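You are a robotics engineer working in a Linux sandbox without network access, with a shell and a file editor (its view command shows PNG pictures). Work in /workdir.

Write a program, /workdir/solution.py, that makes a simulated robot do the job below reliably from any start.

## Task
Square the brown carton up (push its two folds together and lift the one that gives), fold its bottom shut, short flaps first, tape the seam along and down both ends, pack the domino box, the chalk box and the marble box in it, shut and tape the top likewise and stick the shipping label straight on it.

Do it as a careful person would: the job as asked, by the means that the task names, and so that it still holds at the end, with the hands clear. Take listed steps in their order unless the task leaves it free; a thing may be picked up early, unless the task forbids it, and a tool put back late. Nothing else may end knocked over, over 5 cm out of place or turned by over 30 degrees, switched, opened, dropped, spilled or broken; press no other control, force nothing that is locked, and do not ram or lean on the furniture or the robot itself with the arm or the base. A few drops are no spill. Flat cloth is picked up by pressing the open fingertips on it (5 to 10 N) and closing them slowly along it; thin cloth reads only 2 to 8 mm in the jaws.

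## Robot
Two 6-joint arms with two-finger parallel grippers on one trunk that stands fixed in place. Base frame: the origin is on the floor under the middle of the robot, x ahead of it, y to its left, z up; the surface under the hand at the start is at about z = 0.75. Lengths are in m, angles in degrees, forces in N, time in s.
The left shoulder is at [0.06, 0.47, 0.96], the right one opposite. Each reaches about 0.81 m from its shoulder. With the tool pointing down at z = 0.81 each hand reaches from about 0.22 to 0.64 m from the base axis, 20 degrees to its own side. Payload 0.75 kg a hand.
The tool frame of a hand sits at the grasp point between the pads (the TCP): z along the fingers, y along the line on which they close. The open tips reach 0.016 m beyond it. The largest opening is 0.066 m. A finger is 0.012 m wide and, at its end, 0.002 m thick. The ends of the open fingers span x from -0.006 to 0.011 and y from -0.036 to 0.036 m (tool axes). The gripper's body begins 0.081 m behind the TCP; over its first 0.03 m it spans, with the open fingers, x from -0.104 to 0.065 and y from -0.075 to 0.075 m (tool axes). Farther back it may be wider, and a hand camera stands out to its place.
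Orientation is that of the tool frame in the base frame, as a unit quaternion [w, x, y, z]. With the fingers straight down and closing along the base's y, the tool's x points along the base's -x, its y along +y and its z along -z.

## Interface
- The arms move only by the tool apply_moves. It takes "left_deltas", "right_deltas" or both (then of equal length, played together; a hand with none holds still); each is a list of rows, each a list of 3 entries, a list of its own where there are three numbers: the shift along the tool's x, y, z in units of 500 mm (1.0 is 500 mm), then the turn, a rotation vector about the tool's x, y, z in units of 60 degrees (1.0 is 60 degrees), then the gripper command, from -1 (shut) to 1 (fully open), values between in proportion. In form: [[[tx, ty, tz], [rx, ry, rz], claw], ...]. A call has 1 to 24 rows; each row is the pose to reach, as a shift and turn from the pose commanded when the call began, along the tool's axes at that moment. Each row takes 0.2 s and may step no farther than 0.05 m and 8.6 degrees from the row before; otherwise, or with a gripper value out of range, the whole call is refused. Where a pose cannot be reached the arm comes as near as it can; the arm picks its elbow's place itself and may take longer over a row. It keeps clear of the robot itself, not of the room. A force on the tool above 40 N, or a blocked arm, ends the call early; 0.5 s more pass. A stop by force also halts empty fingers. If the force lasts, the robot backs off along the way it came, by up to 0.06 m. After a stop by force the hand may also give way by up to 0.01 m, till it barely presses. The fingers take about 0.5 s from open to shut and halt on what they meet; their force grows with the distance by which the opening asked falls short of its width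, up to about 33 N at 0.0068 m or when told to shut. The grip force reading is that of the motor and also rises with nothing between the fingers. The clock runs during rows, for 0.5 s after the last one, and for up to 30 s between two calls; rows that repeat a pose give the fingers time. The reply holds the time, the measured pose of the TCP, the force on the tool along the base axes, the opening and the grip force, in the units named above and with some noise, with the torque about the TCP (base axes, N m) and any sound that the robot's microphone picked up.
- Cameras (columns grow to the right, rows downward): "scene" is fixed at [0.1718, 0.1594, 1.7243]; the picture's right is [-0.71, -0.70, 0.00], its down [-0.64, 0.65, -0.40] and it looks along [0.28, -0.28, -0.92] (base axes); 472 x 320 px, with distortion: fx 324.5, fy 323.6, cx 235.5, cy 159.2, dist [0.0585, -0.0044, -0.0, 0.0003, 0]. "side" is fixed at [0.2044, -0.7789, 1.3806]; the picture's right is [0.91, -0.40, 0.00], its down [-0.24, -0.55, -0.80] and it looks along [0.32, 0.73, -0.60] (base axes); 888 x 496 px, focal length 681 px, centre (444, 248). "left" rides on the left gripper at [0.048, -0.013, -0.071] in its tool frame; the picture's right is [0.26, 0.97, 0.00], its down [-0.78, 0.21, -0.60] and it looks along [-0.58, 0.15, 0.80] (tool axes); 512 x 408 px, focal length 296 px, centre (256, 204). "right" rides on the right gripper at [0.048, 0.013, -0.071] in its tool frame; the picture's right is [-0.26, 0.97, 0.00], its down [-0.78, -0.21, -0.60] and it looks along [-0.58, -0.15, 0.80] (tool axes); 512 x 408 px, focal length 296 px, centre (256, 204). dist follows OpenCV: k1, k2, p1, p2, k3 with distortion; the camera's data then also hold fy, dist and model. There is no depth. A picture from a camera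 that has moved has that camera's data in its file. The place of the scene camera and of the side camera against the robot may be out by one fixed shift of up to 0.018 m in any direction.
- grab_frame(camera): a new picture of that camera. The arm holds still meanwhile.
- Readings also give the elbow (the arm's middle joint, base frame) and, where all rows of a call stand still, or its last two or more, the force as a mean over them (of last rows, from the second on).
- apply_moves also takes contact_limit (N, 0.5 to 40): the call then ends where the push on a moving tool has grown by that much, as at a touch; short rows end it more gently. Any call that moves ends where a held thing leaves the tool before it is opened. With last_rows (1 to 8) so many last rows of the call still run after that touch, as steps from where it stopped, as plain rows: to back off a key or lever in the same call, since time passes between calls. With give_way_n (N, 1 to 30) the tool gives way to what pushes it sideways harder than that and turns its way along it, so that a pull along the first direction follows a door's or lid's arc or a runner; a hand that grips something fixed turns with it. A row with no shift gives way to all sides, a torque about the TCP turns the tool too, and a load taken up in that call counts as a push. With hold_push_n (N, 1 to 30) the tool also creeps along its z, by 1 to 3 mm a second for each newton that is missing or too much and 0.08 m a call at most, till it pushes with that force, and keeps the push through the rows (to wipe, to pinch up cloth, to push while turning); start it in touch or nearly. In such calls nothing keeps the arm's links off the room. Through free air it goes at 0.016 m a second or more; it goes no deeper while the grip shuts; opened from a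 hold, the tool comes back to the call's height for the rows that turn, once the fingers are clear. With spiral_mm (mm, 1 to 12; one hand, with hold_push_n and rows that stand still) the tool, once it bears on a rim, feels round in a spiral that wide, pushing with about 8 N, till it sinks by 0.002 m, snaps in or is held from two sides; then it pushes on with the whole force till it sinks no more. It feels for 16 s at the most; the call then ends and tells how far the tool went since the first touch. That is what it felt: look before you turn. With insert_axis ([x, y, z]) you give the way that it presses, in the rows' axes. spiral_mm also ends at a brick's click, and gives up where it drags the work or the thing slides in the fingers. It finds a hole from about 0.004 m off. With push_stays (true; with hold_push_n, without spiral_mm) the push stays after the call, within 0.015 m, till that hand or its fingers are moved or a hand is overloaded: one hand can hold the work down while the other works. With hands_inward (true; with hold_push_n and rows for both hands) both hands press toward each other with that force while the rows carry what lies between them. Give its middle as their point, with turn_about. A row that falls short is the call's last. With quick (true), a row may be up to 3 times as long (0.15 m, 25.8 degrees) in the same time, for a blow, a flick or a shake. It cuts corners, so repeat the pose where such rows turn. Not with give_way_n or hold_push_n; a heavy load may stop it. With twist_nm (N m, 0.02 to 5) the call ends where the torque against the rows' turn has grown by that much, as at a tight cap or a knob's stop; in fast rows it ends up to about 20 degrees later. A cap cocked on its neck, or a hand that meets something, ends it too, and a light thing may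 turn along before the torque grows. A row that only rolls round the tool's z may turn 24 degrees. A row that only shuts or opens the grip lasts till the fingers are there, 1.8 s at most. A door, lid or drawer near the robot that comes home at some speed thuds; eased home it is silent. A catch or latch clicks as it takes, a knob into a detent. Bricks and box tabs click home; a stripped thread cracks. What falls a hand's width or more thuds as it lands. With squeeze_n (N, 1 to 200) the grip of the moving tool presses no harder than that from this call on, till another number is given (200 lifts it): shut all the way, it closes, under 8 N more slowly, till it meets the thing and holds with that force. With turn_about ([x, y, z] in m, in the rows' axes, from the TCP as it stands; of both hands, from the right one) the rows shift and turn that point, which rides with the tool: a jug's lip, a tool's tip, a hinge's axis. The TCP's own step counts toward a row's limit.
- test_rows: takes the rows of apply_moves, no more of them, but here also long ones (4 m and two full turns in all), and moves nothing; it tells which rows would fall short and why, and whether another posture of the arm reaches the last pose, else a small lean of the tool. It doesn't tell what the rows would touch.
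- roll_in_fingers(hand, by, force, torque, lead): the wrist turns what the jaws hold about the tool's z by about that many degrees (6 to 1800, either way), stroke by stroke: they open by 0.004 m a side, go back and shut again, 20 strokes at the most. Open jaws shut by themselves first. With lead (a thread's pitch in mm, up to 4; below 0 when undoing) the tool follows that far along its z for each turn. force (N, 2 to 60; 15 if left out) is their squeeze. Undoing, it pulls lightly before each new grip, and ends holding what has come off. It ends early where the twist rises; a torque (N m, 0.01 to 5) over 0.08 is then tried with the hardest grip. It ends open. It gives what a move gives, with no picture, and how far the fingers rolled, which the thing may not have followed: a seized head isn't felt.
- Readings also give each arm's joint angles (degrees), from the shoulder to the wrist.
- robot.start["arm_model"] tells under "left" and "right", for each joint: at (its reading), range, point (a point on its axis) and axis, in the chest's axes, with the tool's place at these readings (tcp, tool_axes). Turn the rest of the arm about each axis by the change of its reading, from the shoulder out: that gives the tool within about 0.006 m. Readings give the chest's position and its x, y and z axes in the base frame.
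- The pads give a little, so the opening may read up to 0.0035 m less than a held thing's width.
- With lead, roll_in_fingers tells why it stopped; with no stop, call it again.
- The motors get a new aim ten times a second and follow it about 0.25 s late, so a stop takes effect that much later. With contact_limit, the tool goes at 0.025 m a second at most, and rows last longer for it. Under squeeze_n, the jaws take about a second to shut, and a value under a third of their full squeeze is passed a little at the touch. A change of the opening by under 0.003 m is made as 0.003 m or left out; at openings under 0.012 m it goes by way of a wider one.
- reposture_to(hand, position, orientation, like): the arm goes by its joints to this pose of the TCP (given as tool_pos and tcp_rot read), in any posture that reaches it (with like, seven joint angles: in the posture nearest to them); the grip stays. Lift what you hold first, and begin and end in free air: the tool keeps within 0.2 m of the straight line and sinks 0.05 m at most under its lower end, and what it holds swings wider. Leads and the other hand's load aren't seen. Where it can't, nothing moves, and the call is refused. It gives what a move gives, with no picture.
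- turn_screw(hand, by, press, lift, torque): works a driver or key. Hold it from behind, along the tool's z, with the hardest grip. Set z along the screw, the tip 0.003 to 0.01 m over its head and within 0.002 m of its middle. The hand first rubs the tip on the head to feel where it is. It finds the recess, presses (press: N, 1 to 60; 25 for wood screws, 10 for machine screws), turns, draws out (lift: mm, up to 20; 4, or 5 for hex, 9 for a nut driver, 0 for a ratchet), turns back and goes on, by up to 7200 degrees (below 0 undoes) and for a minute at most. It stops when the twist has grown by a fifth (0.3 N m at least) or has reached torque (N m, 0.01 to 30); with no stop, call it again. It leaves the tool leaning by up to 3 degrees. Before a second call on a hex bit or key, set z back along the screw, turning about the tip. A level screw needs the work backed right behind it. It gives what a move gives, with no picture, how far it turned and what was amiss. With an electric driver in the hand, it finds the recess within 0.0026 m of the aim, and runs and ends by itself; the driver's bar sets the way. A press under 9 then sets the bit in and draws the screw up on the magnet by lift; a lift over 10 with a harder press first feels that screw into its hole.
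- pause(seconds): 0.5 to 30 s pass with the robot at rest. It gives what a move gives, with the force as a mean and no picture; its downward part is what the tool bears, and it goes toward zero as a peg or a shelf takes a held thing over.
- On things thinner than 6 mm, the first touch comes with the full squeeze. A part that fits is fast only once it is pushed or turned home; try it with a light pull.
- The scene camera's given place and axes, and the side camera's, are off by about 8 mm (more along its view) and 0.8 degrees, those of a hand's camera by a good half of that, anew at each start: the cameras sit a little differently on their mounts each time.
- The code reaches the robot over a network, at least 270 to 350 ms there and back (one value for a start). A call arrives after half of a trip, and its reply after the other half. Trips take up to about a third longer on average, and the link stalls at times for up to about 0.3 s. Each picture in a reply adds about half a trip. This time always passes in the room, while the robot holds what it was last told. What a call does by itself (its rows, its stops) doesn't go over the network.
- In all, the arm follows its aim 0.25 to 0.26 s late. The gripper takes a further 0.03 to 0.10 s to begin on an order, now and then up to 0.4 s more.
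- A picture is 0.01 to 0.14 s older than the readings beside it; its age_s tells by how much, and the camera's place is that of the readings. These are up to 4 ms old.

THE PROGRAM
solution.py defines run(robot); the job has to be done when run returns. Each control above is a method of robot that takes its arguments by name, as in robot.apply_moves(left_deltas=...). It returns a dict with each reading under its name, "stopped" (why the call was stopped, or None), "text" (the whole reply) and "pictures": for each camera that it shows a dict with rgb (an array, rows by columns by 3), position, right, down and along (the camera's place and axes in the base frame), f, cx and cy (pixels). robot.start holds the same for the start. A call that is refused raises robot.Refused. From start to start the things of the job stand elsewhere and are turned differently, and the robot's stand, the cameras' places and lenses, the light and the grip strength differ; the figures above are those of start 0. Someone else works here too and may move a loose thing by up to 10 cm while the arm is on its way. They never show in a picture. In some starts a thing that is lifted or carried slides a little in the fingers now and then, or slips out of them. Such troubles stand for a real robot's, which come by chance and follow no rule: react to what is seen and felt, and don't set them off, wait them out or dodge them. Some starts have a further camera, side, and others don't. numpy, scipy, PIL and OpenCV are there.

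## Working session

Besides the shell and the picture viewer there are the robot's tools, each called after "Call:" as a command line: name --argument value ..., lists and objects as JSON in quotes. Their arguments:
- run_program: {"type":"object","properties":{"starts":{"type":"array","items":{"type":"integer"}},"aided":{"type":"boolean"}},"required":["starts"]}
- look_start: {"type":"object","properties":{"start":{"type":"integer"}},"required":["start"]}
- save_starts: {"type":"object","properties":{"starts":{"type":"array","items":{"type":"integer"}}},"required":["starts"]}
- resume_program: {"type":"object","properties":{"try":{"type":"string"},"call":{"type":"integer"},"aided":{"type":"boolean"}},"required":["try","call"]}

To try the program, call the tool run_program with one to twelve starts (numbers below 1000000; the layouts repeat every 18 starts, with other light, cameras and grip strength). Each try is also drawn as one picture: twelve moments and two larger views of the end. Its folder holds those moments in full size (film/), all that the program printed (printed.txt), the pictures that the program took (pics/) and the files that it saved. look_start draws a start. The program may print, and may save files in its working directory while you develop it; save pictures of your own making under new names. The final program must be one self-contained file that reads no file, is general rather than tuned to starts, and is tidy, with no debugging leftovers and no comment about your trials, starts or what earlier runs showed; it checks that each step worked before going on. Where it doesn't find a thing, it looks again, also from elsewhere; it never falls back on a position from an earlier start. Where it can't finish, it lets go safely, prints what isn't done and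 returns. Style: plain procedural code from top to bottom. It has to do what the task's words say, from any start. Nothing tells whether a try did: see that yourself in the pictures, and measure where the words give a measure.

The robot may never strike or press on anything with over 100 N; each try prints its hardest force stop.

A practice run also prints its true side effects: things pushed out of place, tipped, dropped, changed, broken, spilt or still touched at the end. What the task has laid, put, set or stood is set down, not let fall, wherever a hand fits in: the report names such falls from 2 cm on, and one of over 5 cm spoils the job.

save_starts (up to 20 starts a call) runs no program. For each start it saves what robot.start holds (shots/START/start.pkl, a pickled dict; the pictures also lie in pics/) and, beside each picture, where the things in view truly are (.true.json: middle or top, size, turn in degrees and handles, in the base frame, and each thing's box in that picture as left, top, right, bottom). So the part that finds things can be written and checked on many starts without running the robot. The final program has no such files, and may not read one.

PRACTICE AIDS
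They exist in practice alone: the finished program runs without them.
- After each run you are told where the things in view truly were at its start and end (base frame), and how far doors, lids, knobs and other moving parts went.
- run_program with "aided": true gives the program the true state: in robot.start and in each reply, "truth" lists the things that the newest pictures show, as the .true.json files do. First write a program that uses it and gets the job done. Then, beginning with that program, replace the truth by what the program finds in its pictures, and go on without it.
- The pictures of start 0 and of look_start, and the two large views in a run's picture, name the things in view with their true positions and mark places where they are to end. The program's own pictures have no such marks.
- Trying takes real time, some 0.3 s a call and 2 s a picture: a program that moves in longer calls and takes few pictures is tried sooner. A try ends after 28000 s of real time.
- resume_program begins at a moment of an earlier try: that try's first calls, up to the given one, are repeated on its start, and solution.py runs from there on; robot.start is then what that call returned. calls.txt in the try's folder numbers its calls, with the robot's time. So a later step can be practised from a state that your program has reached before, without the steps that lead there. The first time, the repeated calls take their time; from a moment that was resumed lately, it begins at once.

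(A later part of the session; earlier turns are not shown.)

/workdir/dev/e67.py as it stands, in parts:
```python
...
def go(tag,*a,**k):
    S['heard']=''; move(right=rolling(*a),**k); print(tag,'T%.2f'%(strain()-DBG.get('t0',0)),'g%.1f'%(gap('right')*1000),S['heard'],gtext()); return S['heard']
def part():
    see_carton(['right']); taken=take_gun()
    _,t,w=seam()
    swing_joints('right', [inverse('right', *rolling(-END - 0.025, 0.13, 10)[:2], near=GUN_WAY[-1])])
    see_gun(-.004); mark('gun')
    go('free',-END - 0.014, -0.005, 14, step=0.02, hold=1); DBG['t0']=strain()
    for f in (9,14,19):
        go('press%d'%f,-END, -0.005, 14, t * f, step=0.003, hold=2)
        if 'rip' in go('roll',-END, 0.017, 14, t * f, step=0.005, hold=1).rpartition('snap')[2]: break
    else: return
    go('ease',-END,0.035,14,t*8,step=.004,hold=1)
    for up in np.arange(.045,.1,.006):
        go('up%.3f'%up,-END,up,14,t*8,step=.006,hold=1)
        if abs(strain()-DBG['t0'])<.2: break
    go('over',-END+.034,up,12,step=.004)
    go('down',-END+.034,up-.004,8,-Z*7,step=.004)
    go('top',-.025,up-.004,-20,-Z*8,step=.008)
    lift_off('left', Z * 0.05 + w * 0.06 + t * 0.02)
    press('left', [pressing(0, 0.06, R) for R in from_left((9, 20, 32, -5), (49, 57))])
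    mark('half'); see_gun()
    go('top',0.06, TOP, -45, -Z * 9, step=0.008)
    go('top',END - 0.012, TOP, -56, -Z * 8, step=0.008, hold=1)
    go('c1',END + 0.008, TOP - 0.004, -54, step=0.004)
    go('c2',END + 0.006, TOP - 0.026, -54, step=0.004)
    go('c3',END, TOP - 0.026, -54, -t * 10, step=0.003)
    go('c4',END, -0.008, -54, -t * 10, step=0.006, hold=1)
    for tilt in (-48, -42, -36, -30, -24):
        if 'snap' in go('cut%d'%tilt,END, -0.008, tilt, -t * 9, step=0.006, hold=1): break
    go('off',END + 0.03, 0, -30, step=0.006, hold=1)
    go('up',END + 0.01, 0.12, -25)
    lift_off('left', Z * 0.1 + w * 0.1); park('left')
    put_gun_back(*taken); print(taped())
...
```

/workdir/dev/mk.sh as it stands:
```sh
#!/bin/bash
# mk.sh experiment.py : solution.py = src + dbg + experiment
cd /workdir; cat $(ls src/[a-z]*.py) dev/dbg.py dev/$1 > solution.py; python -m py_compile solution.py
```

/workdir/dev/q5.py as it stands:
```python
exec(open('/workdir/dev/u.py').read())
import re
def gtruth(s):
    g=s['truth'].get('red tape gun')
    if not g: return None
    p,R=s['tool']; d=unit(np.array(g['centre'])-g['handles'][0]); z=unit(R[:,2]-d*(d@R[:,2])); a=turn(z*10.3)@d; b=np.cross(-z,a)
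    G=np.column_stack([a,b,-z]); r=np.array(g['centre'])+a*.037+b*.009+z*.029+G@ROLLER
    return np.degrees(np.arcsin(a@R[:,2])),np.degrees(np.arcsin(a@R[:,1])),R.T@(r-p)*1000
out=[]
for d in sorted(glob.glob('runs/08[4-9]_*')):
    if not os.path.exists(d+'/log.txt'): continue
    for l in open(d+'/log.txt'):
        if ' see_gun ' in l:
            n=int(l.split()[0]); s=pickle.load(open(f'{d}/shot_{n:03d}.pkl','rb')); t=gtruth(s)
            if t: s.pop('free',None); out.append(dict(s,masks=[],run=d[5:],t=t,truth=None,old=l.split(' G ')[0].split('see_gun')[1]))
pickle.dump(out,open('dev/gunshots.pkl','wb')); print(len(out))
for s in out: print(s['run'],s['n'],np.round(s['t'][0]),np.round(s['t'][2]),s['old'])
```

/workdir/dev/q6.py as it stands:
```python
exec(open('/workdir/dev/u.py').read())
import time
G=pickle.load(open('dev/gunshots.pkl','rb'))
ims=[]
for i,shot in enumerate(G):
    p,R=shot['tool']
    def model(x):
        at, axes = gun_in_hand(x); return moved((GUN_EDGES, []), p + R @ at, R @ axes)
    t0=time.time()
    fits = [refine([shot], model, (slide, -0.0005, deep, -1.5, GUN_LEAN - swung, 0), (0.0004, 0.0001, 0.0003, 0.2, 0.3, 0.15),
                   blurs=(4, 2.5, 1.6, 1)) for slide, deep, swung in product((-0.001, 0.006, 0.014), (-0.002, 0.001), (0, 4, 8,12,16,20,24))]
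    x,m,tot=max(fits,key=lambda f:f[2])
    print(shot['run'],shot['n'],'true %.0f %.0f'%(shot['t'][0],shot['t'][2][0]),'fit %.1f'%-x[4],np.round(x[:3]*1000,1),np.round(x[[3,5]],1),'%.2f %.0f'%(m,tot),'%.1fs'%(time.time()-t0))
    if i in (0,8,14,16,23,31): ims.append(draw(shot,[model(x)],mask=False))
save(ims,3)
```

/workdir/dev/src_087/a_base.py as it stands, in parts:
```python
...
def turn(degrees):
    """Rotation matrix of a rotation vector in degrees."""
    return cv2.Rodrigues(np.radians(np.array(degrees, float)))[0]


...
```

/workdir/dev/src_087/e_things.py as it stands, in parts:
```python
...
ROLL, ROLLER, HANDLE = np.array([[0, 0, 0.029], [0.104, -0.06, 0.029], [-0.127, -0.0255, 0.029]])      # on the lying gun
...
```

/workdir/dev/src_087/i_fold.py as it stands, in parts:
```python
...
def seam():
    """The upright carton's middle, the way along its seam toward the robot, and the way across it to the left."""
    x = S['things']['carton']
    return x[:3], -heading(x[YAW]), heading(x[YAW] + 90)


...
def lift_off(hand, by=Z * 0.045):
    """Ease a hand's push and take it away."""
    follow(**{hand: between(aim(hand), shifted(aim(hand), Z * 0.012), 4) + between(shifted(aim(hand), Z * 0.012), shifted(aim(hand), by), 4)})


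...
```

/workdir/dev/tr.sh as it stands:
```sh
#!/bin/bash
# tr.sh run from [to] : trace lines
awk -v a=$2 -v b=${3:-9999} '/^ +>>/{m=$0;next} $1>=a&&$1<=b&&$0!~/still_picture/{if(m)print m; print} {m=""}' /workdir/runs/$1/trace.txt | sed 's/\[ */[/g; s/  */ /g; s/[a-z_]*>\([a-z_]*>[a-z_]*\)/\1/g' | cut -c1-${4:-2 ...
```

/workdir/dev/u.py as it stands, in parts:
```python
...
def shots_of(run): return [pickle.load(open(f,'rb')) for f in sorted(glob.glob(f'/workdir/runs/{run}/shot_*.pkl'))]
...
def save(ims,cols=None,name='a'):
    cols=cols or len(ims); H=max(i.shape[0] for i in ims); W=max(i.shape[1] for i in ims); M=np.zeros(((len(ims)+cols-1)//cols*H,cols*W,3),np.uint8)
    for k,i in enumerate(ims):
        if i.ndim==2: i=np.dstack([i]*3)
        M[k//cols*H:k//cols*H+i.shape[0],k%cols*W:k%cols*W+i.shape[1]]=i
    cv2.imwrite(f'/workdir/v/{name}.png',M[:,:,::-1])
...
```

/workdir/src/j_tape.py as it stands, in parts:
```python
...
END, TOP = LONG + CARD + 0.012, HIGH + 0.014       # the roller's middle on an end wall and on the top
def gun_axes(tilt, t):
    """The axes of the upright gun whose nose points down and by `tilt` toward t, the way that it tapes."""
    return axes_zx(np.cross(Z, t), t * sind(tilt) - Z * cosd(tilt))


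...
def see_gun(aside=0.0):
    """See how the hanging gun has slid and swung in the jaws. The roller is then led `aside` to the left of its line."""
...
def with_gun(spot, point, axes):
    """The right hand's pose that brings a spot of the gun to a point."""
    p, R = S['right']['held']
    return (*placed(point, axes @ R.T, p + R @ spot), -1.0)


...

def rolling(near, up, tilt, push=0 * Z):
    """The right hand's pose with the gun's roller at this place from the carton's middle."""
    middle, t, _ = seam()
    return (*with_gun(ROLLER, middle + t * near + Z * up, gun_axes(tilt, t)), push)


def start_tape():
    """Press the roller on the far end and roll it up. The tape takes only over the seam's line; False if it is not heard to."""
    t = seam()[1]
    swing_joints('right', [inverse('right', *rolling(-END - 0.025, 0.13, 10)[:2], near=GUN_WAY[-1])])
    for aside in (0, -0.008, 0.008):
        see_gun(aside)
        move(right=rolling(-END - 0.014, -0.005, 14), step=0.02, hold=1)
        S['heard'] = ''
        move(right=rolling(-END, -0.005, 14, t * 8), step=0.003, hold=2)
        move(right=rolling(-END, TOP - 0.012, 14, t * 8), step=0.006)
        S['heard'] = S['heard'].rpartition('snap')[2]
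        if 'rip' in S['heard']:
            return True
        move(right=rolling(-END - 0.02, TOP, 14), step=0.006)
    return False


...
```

```bash
cd /workdir; python - <<'E'
s=open('src/j_tape.py').read()
a=s.index('def rolling('); b=s.index('def start_tape')
s=s[:a]+'''def rolling(near, up, tilt, push=0 * Z, twist=0):
    """The right hand's pose with the gun's roller at this place from the carton's middle.

    A push across the gun prises the jaws apart, so the hand has to be turned on by `twist` to make it."""
    middle, t, w = seam()
    p, R, grip = with_gun(ROLLER, middle + t * near + Z * up, gun_axes(tilt, t))
    return p, turn(w * twist) @ R, grip, push


'''+s[b:]
open('src/j_tape.py','w').write(s)
s=open('dev/e67.py').read()
s=s.replace("""    for f in (9,14,19):
        go('press%d'%f,-END, -0.005, 14, t * f, step=0.003, hold=2)
        if 'rip' in go('roll',-END, 0.017, 14, t * f, step=0.005, hold=1).rpartition('snap')[2]: break
    else: return
    go('ease',-END,0.035,14,t*8,step=.004,hold=1)
    for up in np.arange(.045,.1,.006):
        go('up%.3f'%up,-END,up,14,t*8,step=.006,hold=1)
""","""    for f in (6,11,16,20):
        go('press%d'%f,-END, -0.002, 14, t * 5,f, step=0.003, hold=2)
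        if 'rip' in go('roll',-END, 0.03, 14, t * 5,f, step=0.005, hold=1).rpartition('snap')[2]: break
    else: return
    go('ease',-END,0.04,14,t*4,4,step=.004,hold=1)
    for up in np.arange(.05,.1,.006):
        go('up%.3f'%up,-END,up,14,t*4,4,step=.006,hold=1)
""").replace("see_gun(-.004)","see_gun()").replace("-t * 10,","-t * 5,-6,").replace("-t * 9,","-t * 5,-6,")
open('dev/e67.py','w').write(s)
E
bash dev/mk.sh e67.py
```

```text
(no output)
```

Call:
resume_program --try "087_start24" --call 158 --aided true

```text
start 24: the program ran to its end; ended at 437 s after 32 calls; force stops 0; side effects: parcel right is still touched; parcel gun is still touched; parcel left is still touched; picture: runs/091_start24/film.png
truly, at the start (base frame, m): brown carton middle [0.438, -0.065, 0.752], turned -86.0 degrees; domino box middle [0.583, 0.37, 0.773], turned 103.0 degrees; brown carton inside top [0.393, -0.068, 0.828], turned -86.0 degrees; chalk box middle [0.489, 0.37, 0.77], turned 110.0 degrees; marble box middle [0.514, 0.262, 0.778], turned 114.0 degrees; shipping label middle [0.375, 0.312, 0.831], turned 106.0 degrees; brown carton left bottom flap middle [0.351, -0.036, 0.758], turned to 0.0 degrees (shut 90.0, open 0.0); brown carton front bottom flap middle [0.349, -0.071, 0.752], turned to 0.0 degrees (shut 90.0, open 0.0); brown carton left wall middle [0.435, -0.03, 0.758], turned to 2.0 degrees (shut 90.0, open 0.0); brown carton left top flap middle [0.52, -0.024, 0.758], turned to 0.0 degrees (shut 90.0, open 0.0); brown carton back bottom flap middle [0.36, -0.221, 0.761], turned to 0.0 degrees (shut 90.0, open 0.0); brown carton front top flap middle [0.526, -0.059, 0.752], turned to 0.0 degrees (shut 90.0, open 0.0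); label feeder middle [0.35, 0.305, 0.793], turned 106.0 degrees; brown carton back wall middle [0.448, -0.215, 0.761], turned to 178.0 degrees (shut 90.0, open 0.0); brown carton back top flap middle [0.537, -0.209, 0.761], turned to 0.0 degrees (shut 90.0, open 0.0); black packing board middle [0.481, 0.305, 0.753], turned 106.0 degrees
truly, at the end (base frame, m): brown carton middle [0.29, -0.021, 0.876], turned 177.0 degrees; domino box middle [0.583, 0.37, 0.773], turned 103.0 degrees; brown carton inside top [0.286, -0.098, 0.921], turned 177.0 degrees; chalk box middle [0.489, 0.37, 0.77], turned 110.0 degrees; marble box middle [0.514, 0.262, 0.778], turned 114.0 degrees; shipping label middle [0.375, 0.312, 0.831], turned 106.0 degrees; brown carton left wall middle [0.4, -0.105, 0.876], turned to 92.4 degrees (shut 90.0, open 0.0); brown carton left bottom flap middle [0.362, -0.104, 0.923], turned to 89.7 degrees (shut 90.0, open 0.0); red tape gun middle [0.417, -0.172, 1.046], turned 10.0 degrees; brown carton back bottom flap middle [0.29, -0.137, 0.927], turned to 89.8 degrees (shut 90.0, open 0.0); brown carton front bottom flap middle [0.288, -0.059, 0.927], turned to 89.8 degrees (shut 90.0, open 0.0); brown carton back wall middle [0.287, -0.175, 0.876], turned to 87.6 degrees (shut 90.0, open 0.0); brown carton front top flap middle [0.29, -0.022, 0.788], turned to 1.1 degrees (shut 90.0, open 0.0); brown carton back top flap middle [0.287, -0.175, 0.788], turned to 0.3 degrees (shut 90.0, open 0.0); brown carton right bottom flap middle [0.215, -0.092, 0.923], turned to 89.7 degrees (shut 90.0, open 0.0); brown carton right wall middle [0.177, -0.091, 0.876], turned to 92.4 degrees (shut 90.0, open 0.0)
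truly, parts that move: brown carton left bottom flap turns from 90 (shut) to 0 (open) degrees: 0 at the start, 0 to 90 on the way, 89.7 at the end; brown carton front bottom flap turns from 90 (shut) to 0 (open) degrees: 0 at the start, 0 to 90.3 on the way, 89.8 at the end; brown carton left wall turns from 90 (shut) to 0 (open) degrees: 2 at the start, 2 to 92.4 on the way, 92.4 at the end; brown carton left top flap turns from 90 (shut) to 0 (open) degrees: 0 at the start, 0 to 0 on the way, 0 at the end; brown carton back bottom flap turns from 90 (shut) to 0 (open) degrees: 0 at the start, 0 to 90.3 on the way, 89.8 at the end; brown carton front top flap turns from 90 (shut) to 0 (open) degrees: 0 at the start, 0 to 1.5 on the way, 1.1 at the end; brown carton back wall turns from 90 (shut) to 0 (open) degrees: 178 at the start, 87.6 to 178 on the way, 87.6 at the end; brown carton back top flap turns from 90 (shut) to 0 (open) degrees: 0 at the start, 0 to 1 on the way, 0.3 at the end
free T-0.01 g21.6   G piv-9 inp1 tool[186  40 -50] carton[-141   11   -2]
press6 T-0.63 g22.8   G piv-8 inp-8 tool[191  10 -49] carton[-127   12   -4]
roll T-0.53 g22.8 heard: rip  G piv-8 inp-9 tool[191   9 -50] carton[-125   11   25]
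ease T-0.18 g22.2   G piv-8 inp-7 tool[192  15 -48] carton[-125   14   34]
up0.050 T-0.20 g22.2   G piv-8 inp-7 tool[192  16 -48] carton[-125   12   44]
over T-0.48 g21.9   G piv-8 inp-7 tool[191  15 -50] carton[-126    9   39]
down T-0.19 g21.9   G piv-8 inp-7 tool[192  16 -46] carton[-126    9   21]
top T-1.05 g28.8 heard: rip, rip, rip  G piv-5 inp-22 tool[191 -35 -38] carton[-116   16   61]
FAILED the left hand does not bear on the carton as it should [('part', 2362), ('press', 1644), ('set_on', 1639), ('check_bearing', 1631), ('check', 20)]
```

```bash
cd /workdir
for r in 088_start25 089_start24 090_start24 091_start24; do echo $r; grep -A1 "heard" runs/$r/trace.txt | sed 's/\] \[\[.*//; s/C\[.*G piv/G piv/' | cut -c1-170 | grep -v "^--"; done; echo; bash dev/tr.sh 086_start0 186 215 400 | sed 's/close_bottom>gclose_end>//; s/C\[.*G piv/G piv/; s/\] \[\[.*//' | cut -c1-170
```

```text
088_start25
      >> ['heard: rip'
245 t=543 guarded>part R [ 572 -226 1079] e[-9 10 -6] F[ 5 -2 -8] g25.9 | G piv4 inp-17 tool[198 -22   8] carton[-128   -3   17]
089_start24
090_start24
091_start24
      >> ['heard: rip'
180 t=415 guarded>part>go R [ 591 -229 1079] e[ 0  2 -2] F[ 2 -1 -9] g22.8 | G piv-8 inp-9 tool[191   9 -50] carton[-125   11   25]
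      >> ['heard: rip, rip, rip'
185 t=428 guarded>part>go R [ 401 -155 1103] e[ 7 -3 -8] F[12  1 -2] g28.8 | G piv-5 inp-22 tool[191 -35 -38] carton[-116   16   61]
      >> ['heard: snap'
186 t=430 guarded>part>lift_off L [ 335  -73 1000] e[ 1 -1  2] F[ 3 -8  1] g44.1 | G piv1 inp0 tool[199  42 -19] carton[-136    4   22]

186 t=438 g>take_gun R [511 -344 1255] e[2 -1 2] F[8 0 -2] g21.8 | G piv-5 inp-1 tool[181 41 -9] carton[-145 -110 201]
187 t=439 lay_tapeg>start_tape R [584 -242 1185] e[0 -1 2] F[-8 -1 -7] g21.8 | G piv-5 inp-0 tool[182 38 -7] carton[-150 9 136]
190 t=445 lay_tapeg>start_tape R [585 -242 1045] e[1 1 5] F[2 1 -1] g21.8 | G piv-5 inp-0 tool[181 37 -6] carton[-142 5 1]
191 t=447 lay_tapeg>start_tape R [571 -237 1039] e[-1 1 0] F[14 -3 -7] g22.4 | G piv-5 inp-4 tool[185 24 -8] carton[-125 1 -5]
 > ['heard: rip, rip'
192 t=450 lay_tapeg>start_tape R [571 -237 1092] e[-1 1 -5] F[4 -2 -10] g22.8 | G piv-5 inp-6 tool[186 19 -6] carton[-126 2 46]
193 t=452 lay_tape R [565 -229 1110] e[-3 7 -5] F[0 -1 -9] g21.8 | G piv-5 inp-2 tool[185 33 -8] carton[-100 3 72]
194 t=455 lay_tape R [538 -221 1115] e[3 0 0] F[10 0 -6] g21.8 | G piv-5 inp-2 tool[184 34 -7] carton[-97 4 65]
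 > ['heard: rip'
195 t=456 lay_tape R [525 -217 1119] e[1 -1 2] F[8 0 2] g21.8 | G piv-5 inp-1 tool[184 36 -9] carton[-97 0 64]
 > ['heard: rip, rip, rip, rip'
196 t=462 lay_tape R [386 -153 1125] e[4 -1 2] F[7 2 4] g21.8 | G piv-6 inp-1 tool[183 35 -13] carton[-32 -4 65]
197 t=464 lay_tape>lift_off L [329 -62 994] e[1 -1 1] F[3 -9 0] g44.5 | G piv-5 inp-0 tool[183 35 -11] carton[-30 -4 65]
198 t=467 lay_tapepress>approach>travel L [413 -92 984] e[1 1 -3] F[-10 8 -1] g0.0 | G piv-6 inp-1 tool[183 35 -13] carton[-30 -6 65]
199 t=468 lay_tapepress>set_on L [413 -91 948] e[1 2 -3] F[1 -1 2] g0.0 | G piv-6 inp-1 tool[183 35 -13] carton[-30 -6 65]
200 t=470 lay_tapepress>set_on L [413 -93 943] e[1 1 0] F[-2 1 5] g0.0 | G piv-6 inp-1 tool[183 35 -13] carton[-30 -5 65]
201 t=471 lay_tapepress>set_on L [413 -93 942] e[1 0 0] F[6 -7 21] g0.0 | G piv-5 inp-1 tool[183 34 -12] carton[-32 -5 65]
 > ['heard: rip, rip'
202 t=476 lay_tape R [238 -87 1092] e[2 -1 -2] F[3 4 4] g22.1 | G piv-6 inp-4 tool[185 24 -14] carton[51 -8 64]
 > ['heard: rip, rip'
203 t=480 lay_tape R [165 -54 1068] e[3 -2 -2] F[1 -5 4] g22.1 | G piv-6 inp-4 tool[185 23 -16] carton[104 -10 65]
204 t=481 lay_tape>cut_tape R [149 -46 1074] e[1 0 3] F[0 -6 -3] g21.8 | G piv-6 inp-1 tool[184 34 -18] carton[129 -7 62]
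205 t=484 lay_tape>cut_tape R [149 -45 1055] e[-1 2 6] F[0 1 1] g21.8 | G piv-5 inp-0 tool[184 34 -16] carton[129 -2 43]
 > ['heard: rip'
206 t=485 lay_tape>cut_tape R [156 -48 1050] e[1 1 1] F[-5 6 -5] g23.5 | G piv-6 inp6 tool[180 56 -18] carton[126 -7 32]
 > ['heard: rip'
207 t=488 lay_tape>cut_tape R [158 -49 1007] e[3 1 4] F[-6 4 1] g23.5 | G piv-6 inp9 tool[178 62 -19] carton[127 -8 -14]
208 t=490 lay_tape>cut_tape R [172 -55 1013] e[3 1 -2] F[-4 8 -10] g23.5 | G piv-6 inp8 tool[178 62 -18] carton[126 -8 -19]
 > ['heard: snap'
209 t=492 lay_tape>cut_tape R [183 -61 1026] e[0 2 0] F[-6 6 -7] g23.5 | G piv-6 inp8 tool[178 61 -17] carton[126 -7 -13]
210 t=495 lay_tape>cut_tape R [190 -62 1048] e[2 2 -3] F[0 1 -11] g23.8 | G piv-6 inp8 tool[179 61 -17] carton[176 -7 -14]
211 t=496 lay_tape>cut_tape R [219 -78 1174] e[-1 1 -2] F[1 2 -9] g23.8 | G piv-7 inp8 tool[178 63 -19] carton[161 -11 109]
212 t=499 lay_tape>lift_off L [453 0 1045] e[-1 2 3] F[1 0 -3] g0.0 | G piv-6 inp8 tool[178 64 -17] carton[160 -9 111]
213 t=503 lay_tapepark>travel L [280 368 1005] e[2 -1 -1] F[5 -4 1] g0.0 | G piv-6 inp8 tool[178 64 -18] carton[160 -9 113]
214 t=508 g>put_gun_back R [547 -470 1322] e[-2 0 1] F[-6 1 -8] g21.8 | G piv-4 inp1 tool[183 53 -12] carton[-291 -155 269]
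215 t=510 gput_gun_back>reposture | G piv-3 inp-0 tool[182 53 -13] carton[-200 -205 156]
```

```bash
cd /workdir; python - <<'E'
s=open('dev/e67.py').read()
a=s.index("    go('ease'"); b=s.index("    lift_off('left', Z * 0.05")
s=s[:a]+'''    go('wall',-END,TOP-.015,14,t*5,f,step=.006,hold=1)
    go('corner',-END,TOP+.01,14,t*3,4,step=.005,hold=1)
    go('high',-END+.006,TOP+.03,14,step=.005,hold=1)
    go('over',-END+.034,TOP+.025,12,step=.004)
    go('over2',-END+.036,TOP+.006,10,step=.004)
    go('down',-END+.036,TOP,8,-Z*7,step=.004)
    go('top',-.025,TOP,-20,-Z*8,step=.008)
'''+s[b:]
open('dev/e67.py','w').write(s)
E
bash dev/mk.sh e67.py
```

```text
(no output)
```

Call:
resume_program --try "087_start24" --call 158 --aided true

```text
start 24: the program ran to its end; ended at 559 s after 78 calls; force stops 0; side effects: none; picture: runs/092_start24/film.png
truly, at the start (base frame, m): brown carton middle [0.438, -0.065, 0.752], turned -86.0 degrees; domino box middle [0.583, 0.37, 0.773], turned 103.0 degrees; brown carton inside top [0.393, -0.068, 0.828], turned -86.0 degrees; chalk box middle [0.489, 0.37, 0.77], turned 110.0 degrees; marble box middle [0.514, 0.262, 0.778], turned 114.0 degrees; shipping label middle [0.375, 0.312, 0.831], turned 106.0 degrees; brown carton left bottom flap middle [0.351, -0.036, 0.758], turned to 0.0 degrees (shut 90.0, open 0.0); brown carton front bottom flap middle [0.349, -0.071, 0.752], turned to 0.0 degrees (shut 90.0, open 0.0); brown carton left wall middle [0.435, -0.03, 0.758], turned to 2.0 degrees (shut 90.0, open 0.0); brown carton left top flap middle [0.52, -0.024, 0.758], turned to 0.0 degrees (shut 90.0, open 0.0); brown carton back bottom flap middle [0.36, -0.221, 0.761], turned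 to 0.0 degrees (shut 90.0, open 0.0); brown carton front top flap middle [0.526, -0.059, 0.752], turned to 0.0 degrees (shut 90.0, open 0.0); label feeder middle [0.35, 0.305, 0.793], turned 106.0 degrees; brown carton back wall middle [0.448, -0.215, 0.761], turned to 178.0 degrees (shut 90.0, open 0.0); brown carton back top flap middle [0.537, -0.209, 0.761], turned to 0.0 degrees (shut 90.0, open 0.0); black packing board middle [0.481, 0.305, 0.753], turned 106.0 degrees
truly, at the end (base frame, m): brown carton middle [0.416, -0.103, 0.876], turned 156.0 degrees; domino box middle [0.583, 0.37, 0.773], turned 103.0 degrees; brown carton inside top [0.386, -0.174, 0.921], turned 156.0 degrees; chalk box middle [0.489, 0.37, 0.77], turned 110.0 degrees; marble box middle [0.514, 0.262, 0.778], turned 114.0 degrees; shipping label middle [0.375, 0.312, 0.831], turned 106.0 degrees; brown carton right bottom flap middle [0.319, -0.144, 0.923], turned to 90.0 degrees (shut 90.0, open 0.0); brown carton left bottom flap middle [0.453, -0.204, 0.923], turned to 90.0 degrees (shut 90.0, open 0.0); brown carton right wall middle [0.284, -0.129, 0.876], turned to 90.3 degrees (shut 90.0, open 0.0); brown carton left wall middle [0.488, -0.219, 0.876], turned to 90.3 degrees (shut 90.0, open 0.0); brown carton back bottom flap middle [0.371, -0.209, 0.927], turned to 90.3 degrees (shut 90.0, open 0.0); brown carton front bottom flap middle [0.401, -0.138, 0.927], turned to 90.3 degrees (shut 90.0, open 0.0); brown carton back wall middle [0.356, -0.244, 0.876], turned to 89.7 degrees (shut 90.0, open 0.0); brown carton left top flap middle [0.488, -0.219, 0.792], turned to -0.0 degrees (shut 90.0, open 0.0); brown carton right top flap middle [0.284, -0.129, 0.792], turned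 to -0.0 degrees (shut 90.0, open 0.0); red tape gun middle [0.422, -0.452, 0.785], turned 15.0 degrees
truly, parts that move: brown carton left bottom flap turns from 90 (shut) to 0 (open) degrees: 0 at the start, 0 to 90 on the way, 90 at the end; brown carton front bottom flap turns from 90 (shut) to 0 (open) degrees: 0 at the start, 0 to 90.3 on the way, 90.3 at the end; brown carton left wall turns from 90 (shut) to 0 (open) degrees: 2 at the start, 2 to 90.3 on the way, 90.3 at the end; brown carton left top flap turns from 90 (shut) to 0 (open) degrees: 0 at the start, 0 to 0 on the way, -0 at the end; brown carton back bottom flap turns from 90 (shut) to 0 (open) degrees: 0 at the start, 0 to 90.3 on the way, 90.3 at the end; brown carton front top flap turns from 90 (shut) to 0 (open) degrees: 0 at the start, 0 to 1.6 on the way, 0.6 at the end; brown carton back wall turns from 90 (shut) to 0 (open) degrees: 178 at the start, 89.7 to 178 on the way, 89.7 at the end; brown carton back top flap turns from 90 (shut) to 0 (open) degrees: 0 at the start, 0 to 0.9 on the way, 0.9 at the end
free T0.04 g21.6   G piv-5 inp1 tool[189  42 -37] carton[-141   -1   -4]
press6 T-0.61 g23.4   G piv-4 inp-8 tool[196  12 -33] carton[-125    4   -3]
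roll T-0.46 g24.0   G piv-4 inp-9 tool[196   6 -33] carton[-127    4   24]
press11 T-0.74 g25.2 heard: rip  G piv-3 inp-14 tool[197  -8 -31] carton[-127    6   -5]
roll T-0.49 g25.5   G piv-3 inp-14 tool[197 -10 -32] carton[-126    4   22]
press16 T-0.87 g26.7 heard: rip  G piv-3 inp-18 tool[198 -22 -31] carton[-125    6   -5]
roll T-0.77 g27.0   G piv-3 inp-18 tool[197 -23 -30] carton[-125    5   22]
press20 T-1.00 g28.2 heard: rip  G piv-3 inp-22 tool[197 -36 -31] carton[-127    6   -7]
roll T-0.96 g28.5 heard: rip  G piv-3 inp-21 tool[196 -35 -30] carton[-126    5   21]
wall T-0.89 g28.5 heard: rip  G piv-3 inp-22 tool[196 -35 -31] carton[-127    4   41]
corner T-0.05 g21.9   G piv-1 inp0 tool[201  39 -26] carton[-99  12  73]
high T0.02 g21.9   G piv-2 inp0 tool[201  38 -27] carton[-119    8   82]
over T-0.11 g21.9   G piv-1 inp1 tool[200  40 -26] carton[-92  12  79]
over2 T0.09 g21.9   G piv-2 inp0 tool[200  40 -27] carton[-89  11  65]
down T0.40 g22.5 heard: rip  G piv-5 inp5 tool[195  55 -37] carton[-78   1  65]
top T-0.37 g21.9 heard: rip, rip  G piv-6 inp-0 tool[193  39 -40] carton[-32  -3  65]
top T-0.49 g24.0 heard: rip, rip  G piv-5 inp-9 tool[194   9 -35] carton[39  0 64]
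top T-0.16 g23.7   G piv-5 inp-8 tool[194  12 -33] carton[100   0  63]
c1 T0.24 g21.9   G piv-7 inp1 tool[190  42 -38] carton[130   1  58]
c2 T0.29 g21.9   G piv-6 inp1 tool[190  41 -37] carton[129   5  41]
c3 T0.69 g24.6   G piv-7 inp12 tool[180  77 -42] carton[127  -3  27]
c4 T0.52 g24.6 heard: snap  G piv-8 inp12 tool[180  78 -42] carton[125  -1 -15]
cut-48 T0.56 g24.6   G piv-8 inp13 tool[179  80 -43] carton[127  -5 -19]
cut-42 T0.56 g24.6   G piv-7 inp13 tool[179  80 -42] carton[130  -3 -16]
cut-36 T0.66 g24.9   G piv-8 inp13 tool[180  81 -42] carton[136  -1 -13]
cut-30 T0.79 g25.8   G piv-8 inp15 tool[175  89 -45] carton[145   0 -10]
cut-24 T0.83 g26.7   G piv-8 inp18 tool[171  97 -45] carton[154   0  -5]
off T0.15 g24.9   G piv-3 inp12 tool[184  80 -28] carton[189  10 -14]
up T0.12 g24.3   G piv-1 inp11 tool[189  74 -20] carton[165  19 105]
False
```

```bash
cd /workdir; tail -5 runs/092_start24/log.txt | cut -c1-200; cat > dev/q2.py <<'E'
exec(open('/workdir/dev/u.py').read())
sh=shots_of(sys.argv[1]); print([(s['n'],s['hand']) for s in sh])
save([s['rgb'] for s in sh[-4:]],2)
E
python dev/q2.py 092_start24
```

```text
223 put_gun_back [ 397 -163  877] [-22   0   0  90  90  90  90  90] C[ 386 -174  876] y-23.7 up[  0 -90   0] th90 babo=90 fbo=90 lbo=90 rbo=90
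233 tape_shown [3, 4, 3]
236 tape_shown [55, 55, 53]
236 tape_shown [54, 58, 55, 53, 51, 51, 49, 50, 51, 52, 52, 53, 54, 54, 53, 54, 23, 0, 2, 2, 2]
236 taped False
[(161, 'right'), (165, 'right'), (177, 'right'), (200, 'right'), (227, 'left'), (230, 'right'), (233, 'left'), (236, 'right')]
```

View /workdir/v/a.png

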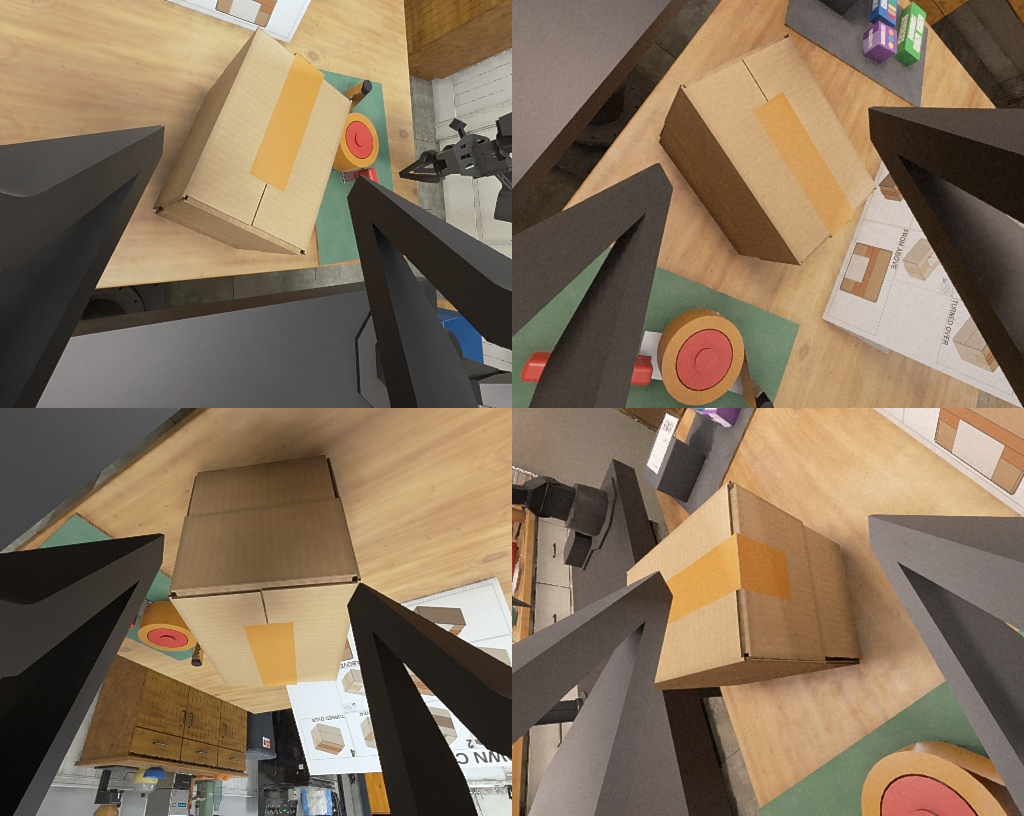

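```bash
cd /workdir; grep -h see_gun runs/09[012]_start24/log.txt; sed -i 's/runs\/08\[4-9\]_\*/runs\/0[89][0129]_start24/' dev/q5.py; python dev/q5.py >/dev/null; sed -i 's/(0, 4, 8,12,16,20,24)/(0,3,6,9)/; s/if i in (0,8,14,16,23,31)/if i in (0,2,7,8,9,10)/' dev/q6.py; python dev/q6.py
```

```text
177 see_gun [180.3  34.5 -31.5] piv -9.9  G piv-11 inp0 tool[183  39 -54] carton[-153    9  133]
177 see_gun [183.6  34.5 -45.7] piv -11.2  G piv-9 inp1 tool[186  39 -51] carton[-153   14  131]
177 see_gun [187.2  34.5 -22.7] piv -4.5  G piv-4 inp1 tool[187  40 -35] carton[-151   28  133]
200 see_gun [192.6  34.5 -25.4] piv -6.0  G piv-6 inp-1 tool[194  38 -40] carton[-33  -2  65]
089_start24 177 true -11 183 fit -11.7 [-1.5 -0.1 -1.4] [-4.9 -0.2] 1.72 54 1.5s
089_start24 180 true -11 184 fit -9.0 [-3.9 -0.8  0.2] [-3.1 -1.3] 1.68 56 1.5s
089_start24 187 true -5 192 fit -5.7 [ 1.  -0.2 -0.7] [-0.5 -1.1] 2.54 79 1.4s
089_start24 194 true -4 196 fit -3.1 [ 4.1 -0.7 -1.6] [-1.9 -1.1] 2.73 71 1.6s
089_start24 201 true -2 199 fit -5.2 [ 5.9 -0.2 -7.9] [-1.  -0.6] 2.68 61 1.5s
089_start24 208 true 0 201 fit -7.5 [ 6.2 -2.1 -4.6] [-2.7 -0.1] 2.03 57 1.4s
089_start24 218 true -0 205 fit -3.3 [ 9.7 -0.2 -8.4] [-1.6 -1.6] 2.66 59 1.5s
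090_start24 177 true -11 183 fit -9.9 [-4.2 -0.9  2.9] [-2.2 -0.9] 1.91 66 1.6s
091_start24 177 true -9 186 fit -11.2 [ 0.2 -0.4 -3.4] [-1.9  0.1] 1.82 54 1.6s
092_start24 177 true -4 187 fit -4.5 [-0.5 -0.4 -1.9] [-3.2 -0. ] 2.01 56 1.5s
092_start24 200 true -6 194 fit -6.0 [ 5.7 -0.2  0.3] [-1.3 -1.1] 2.52 79 1.5s
```

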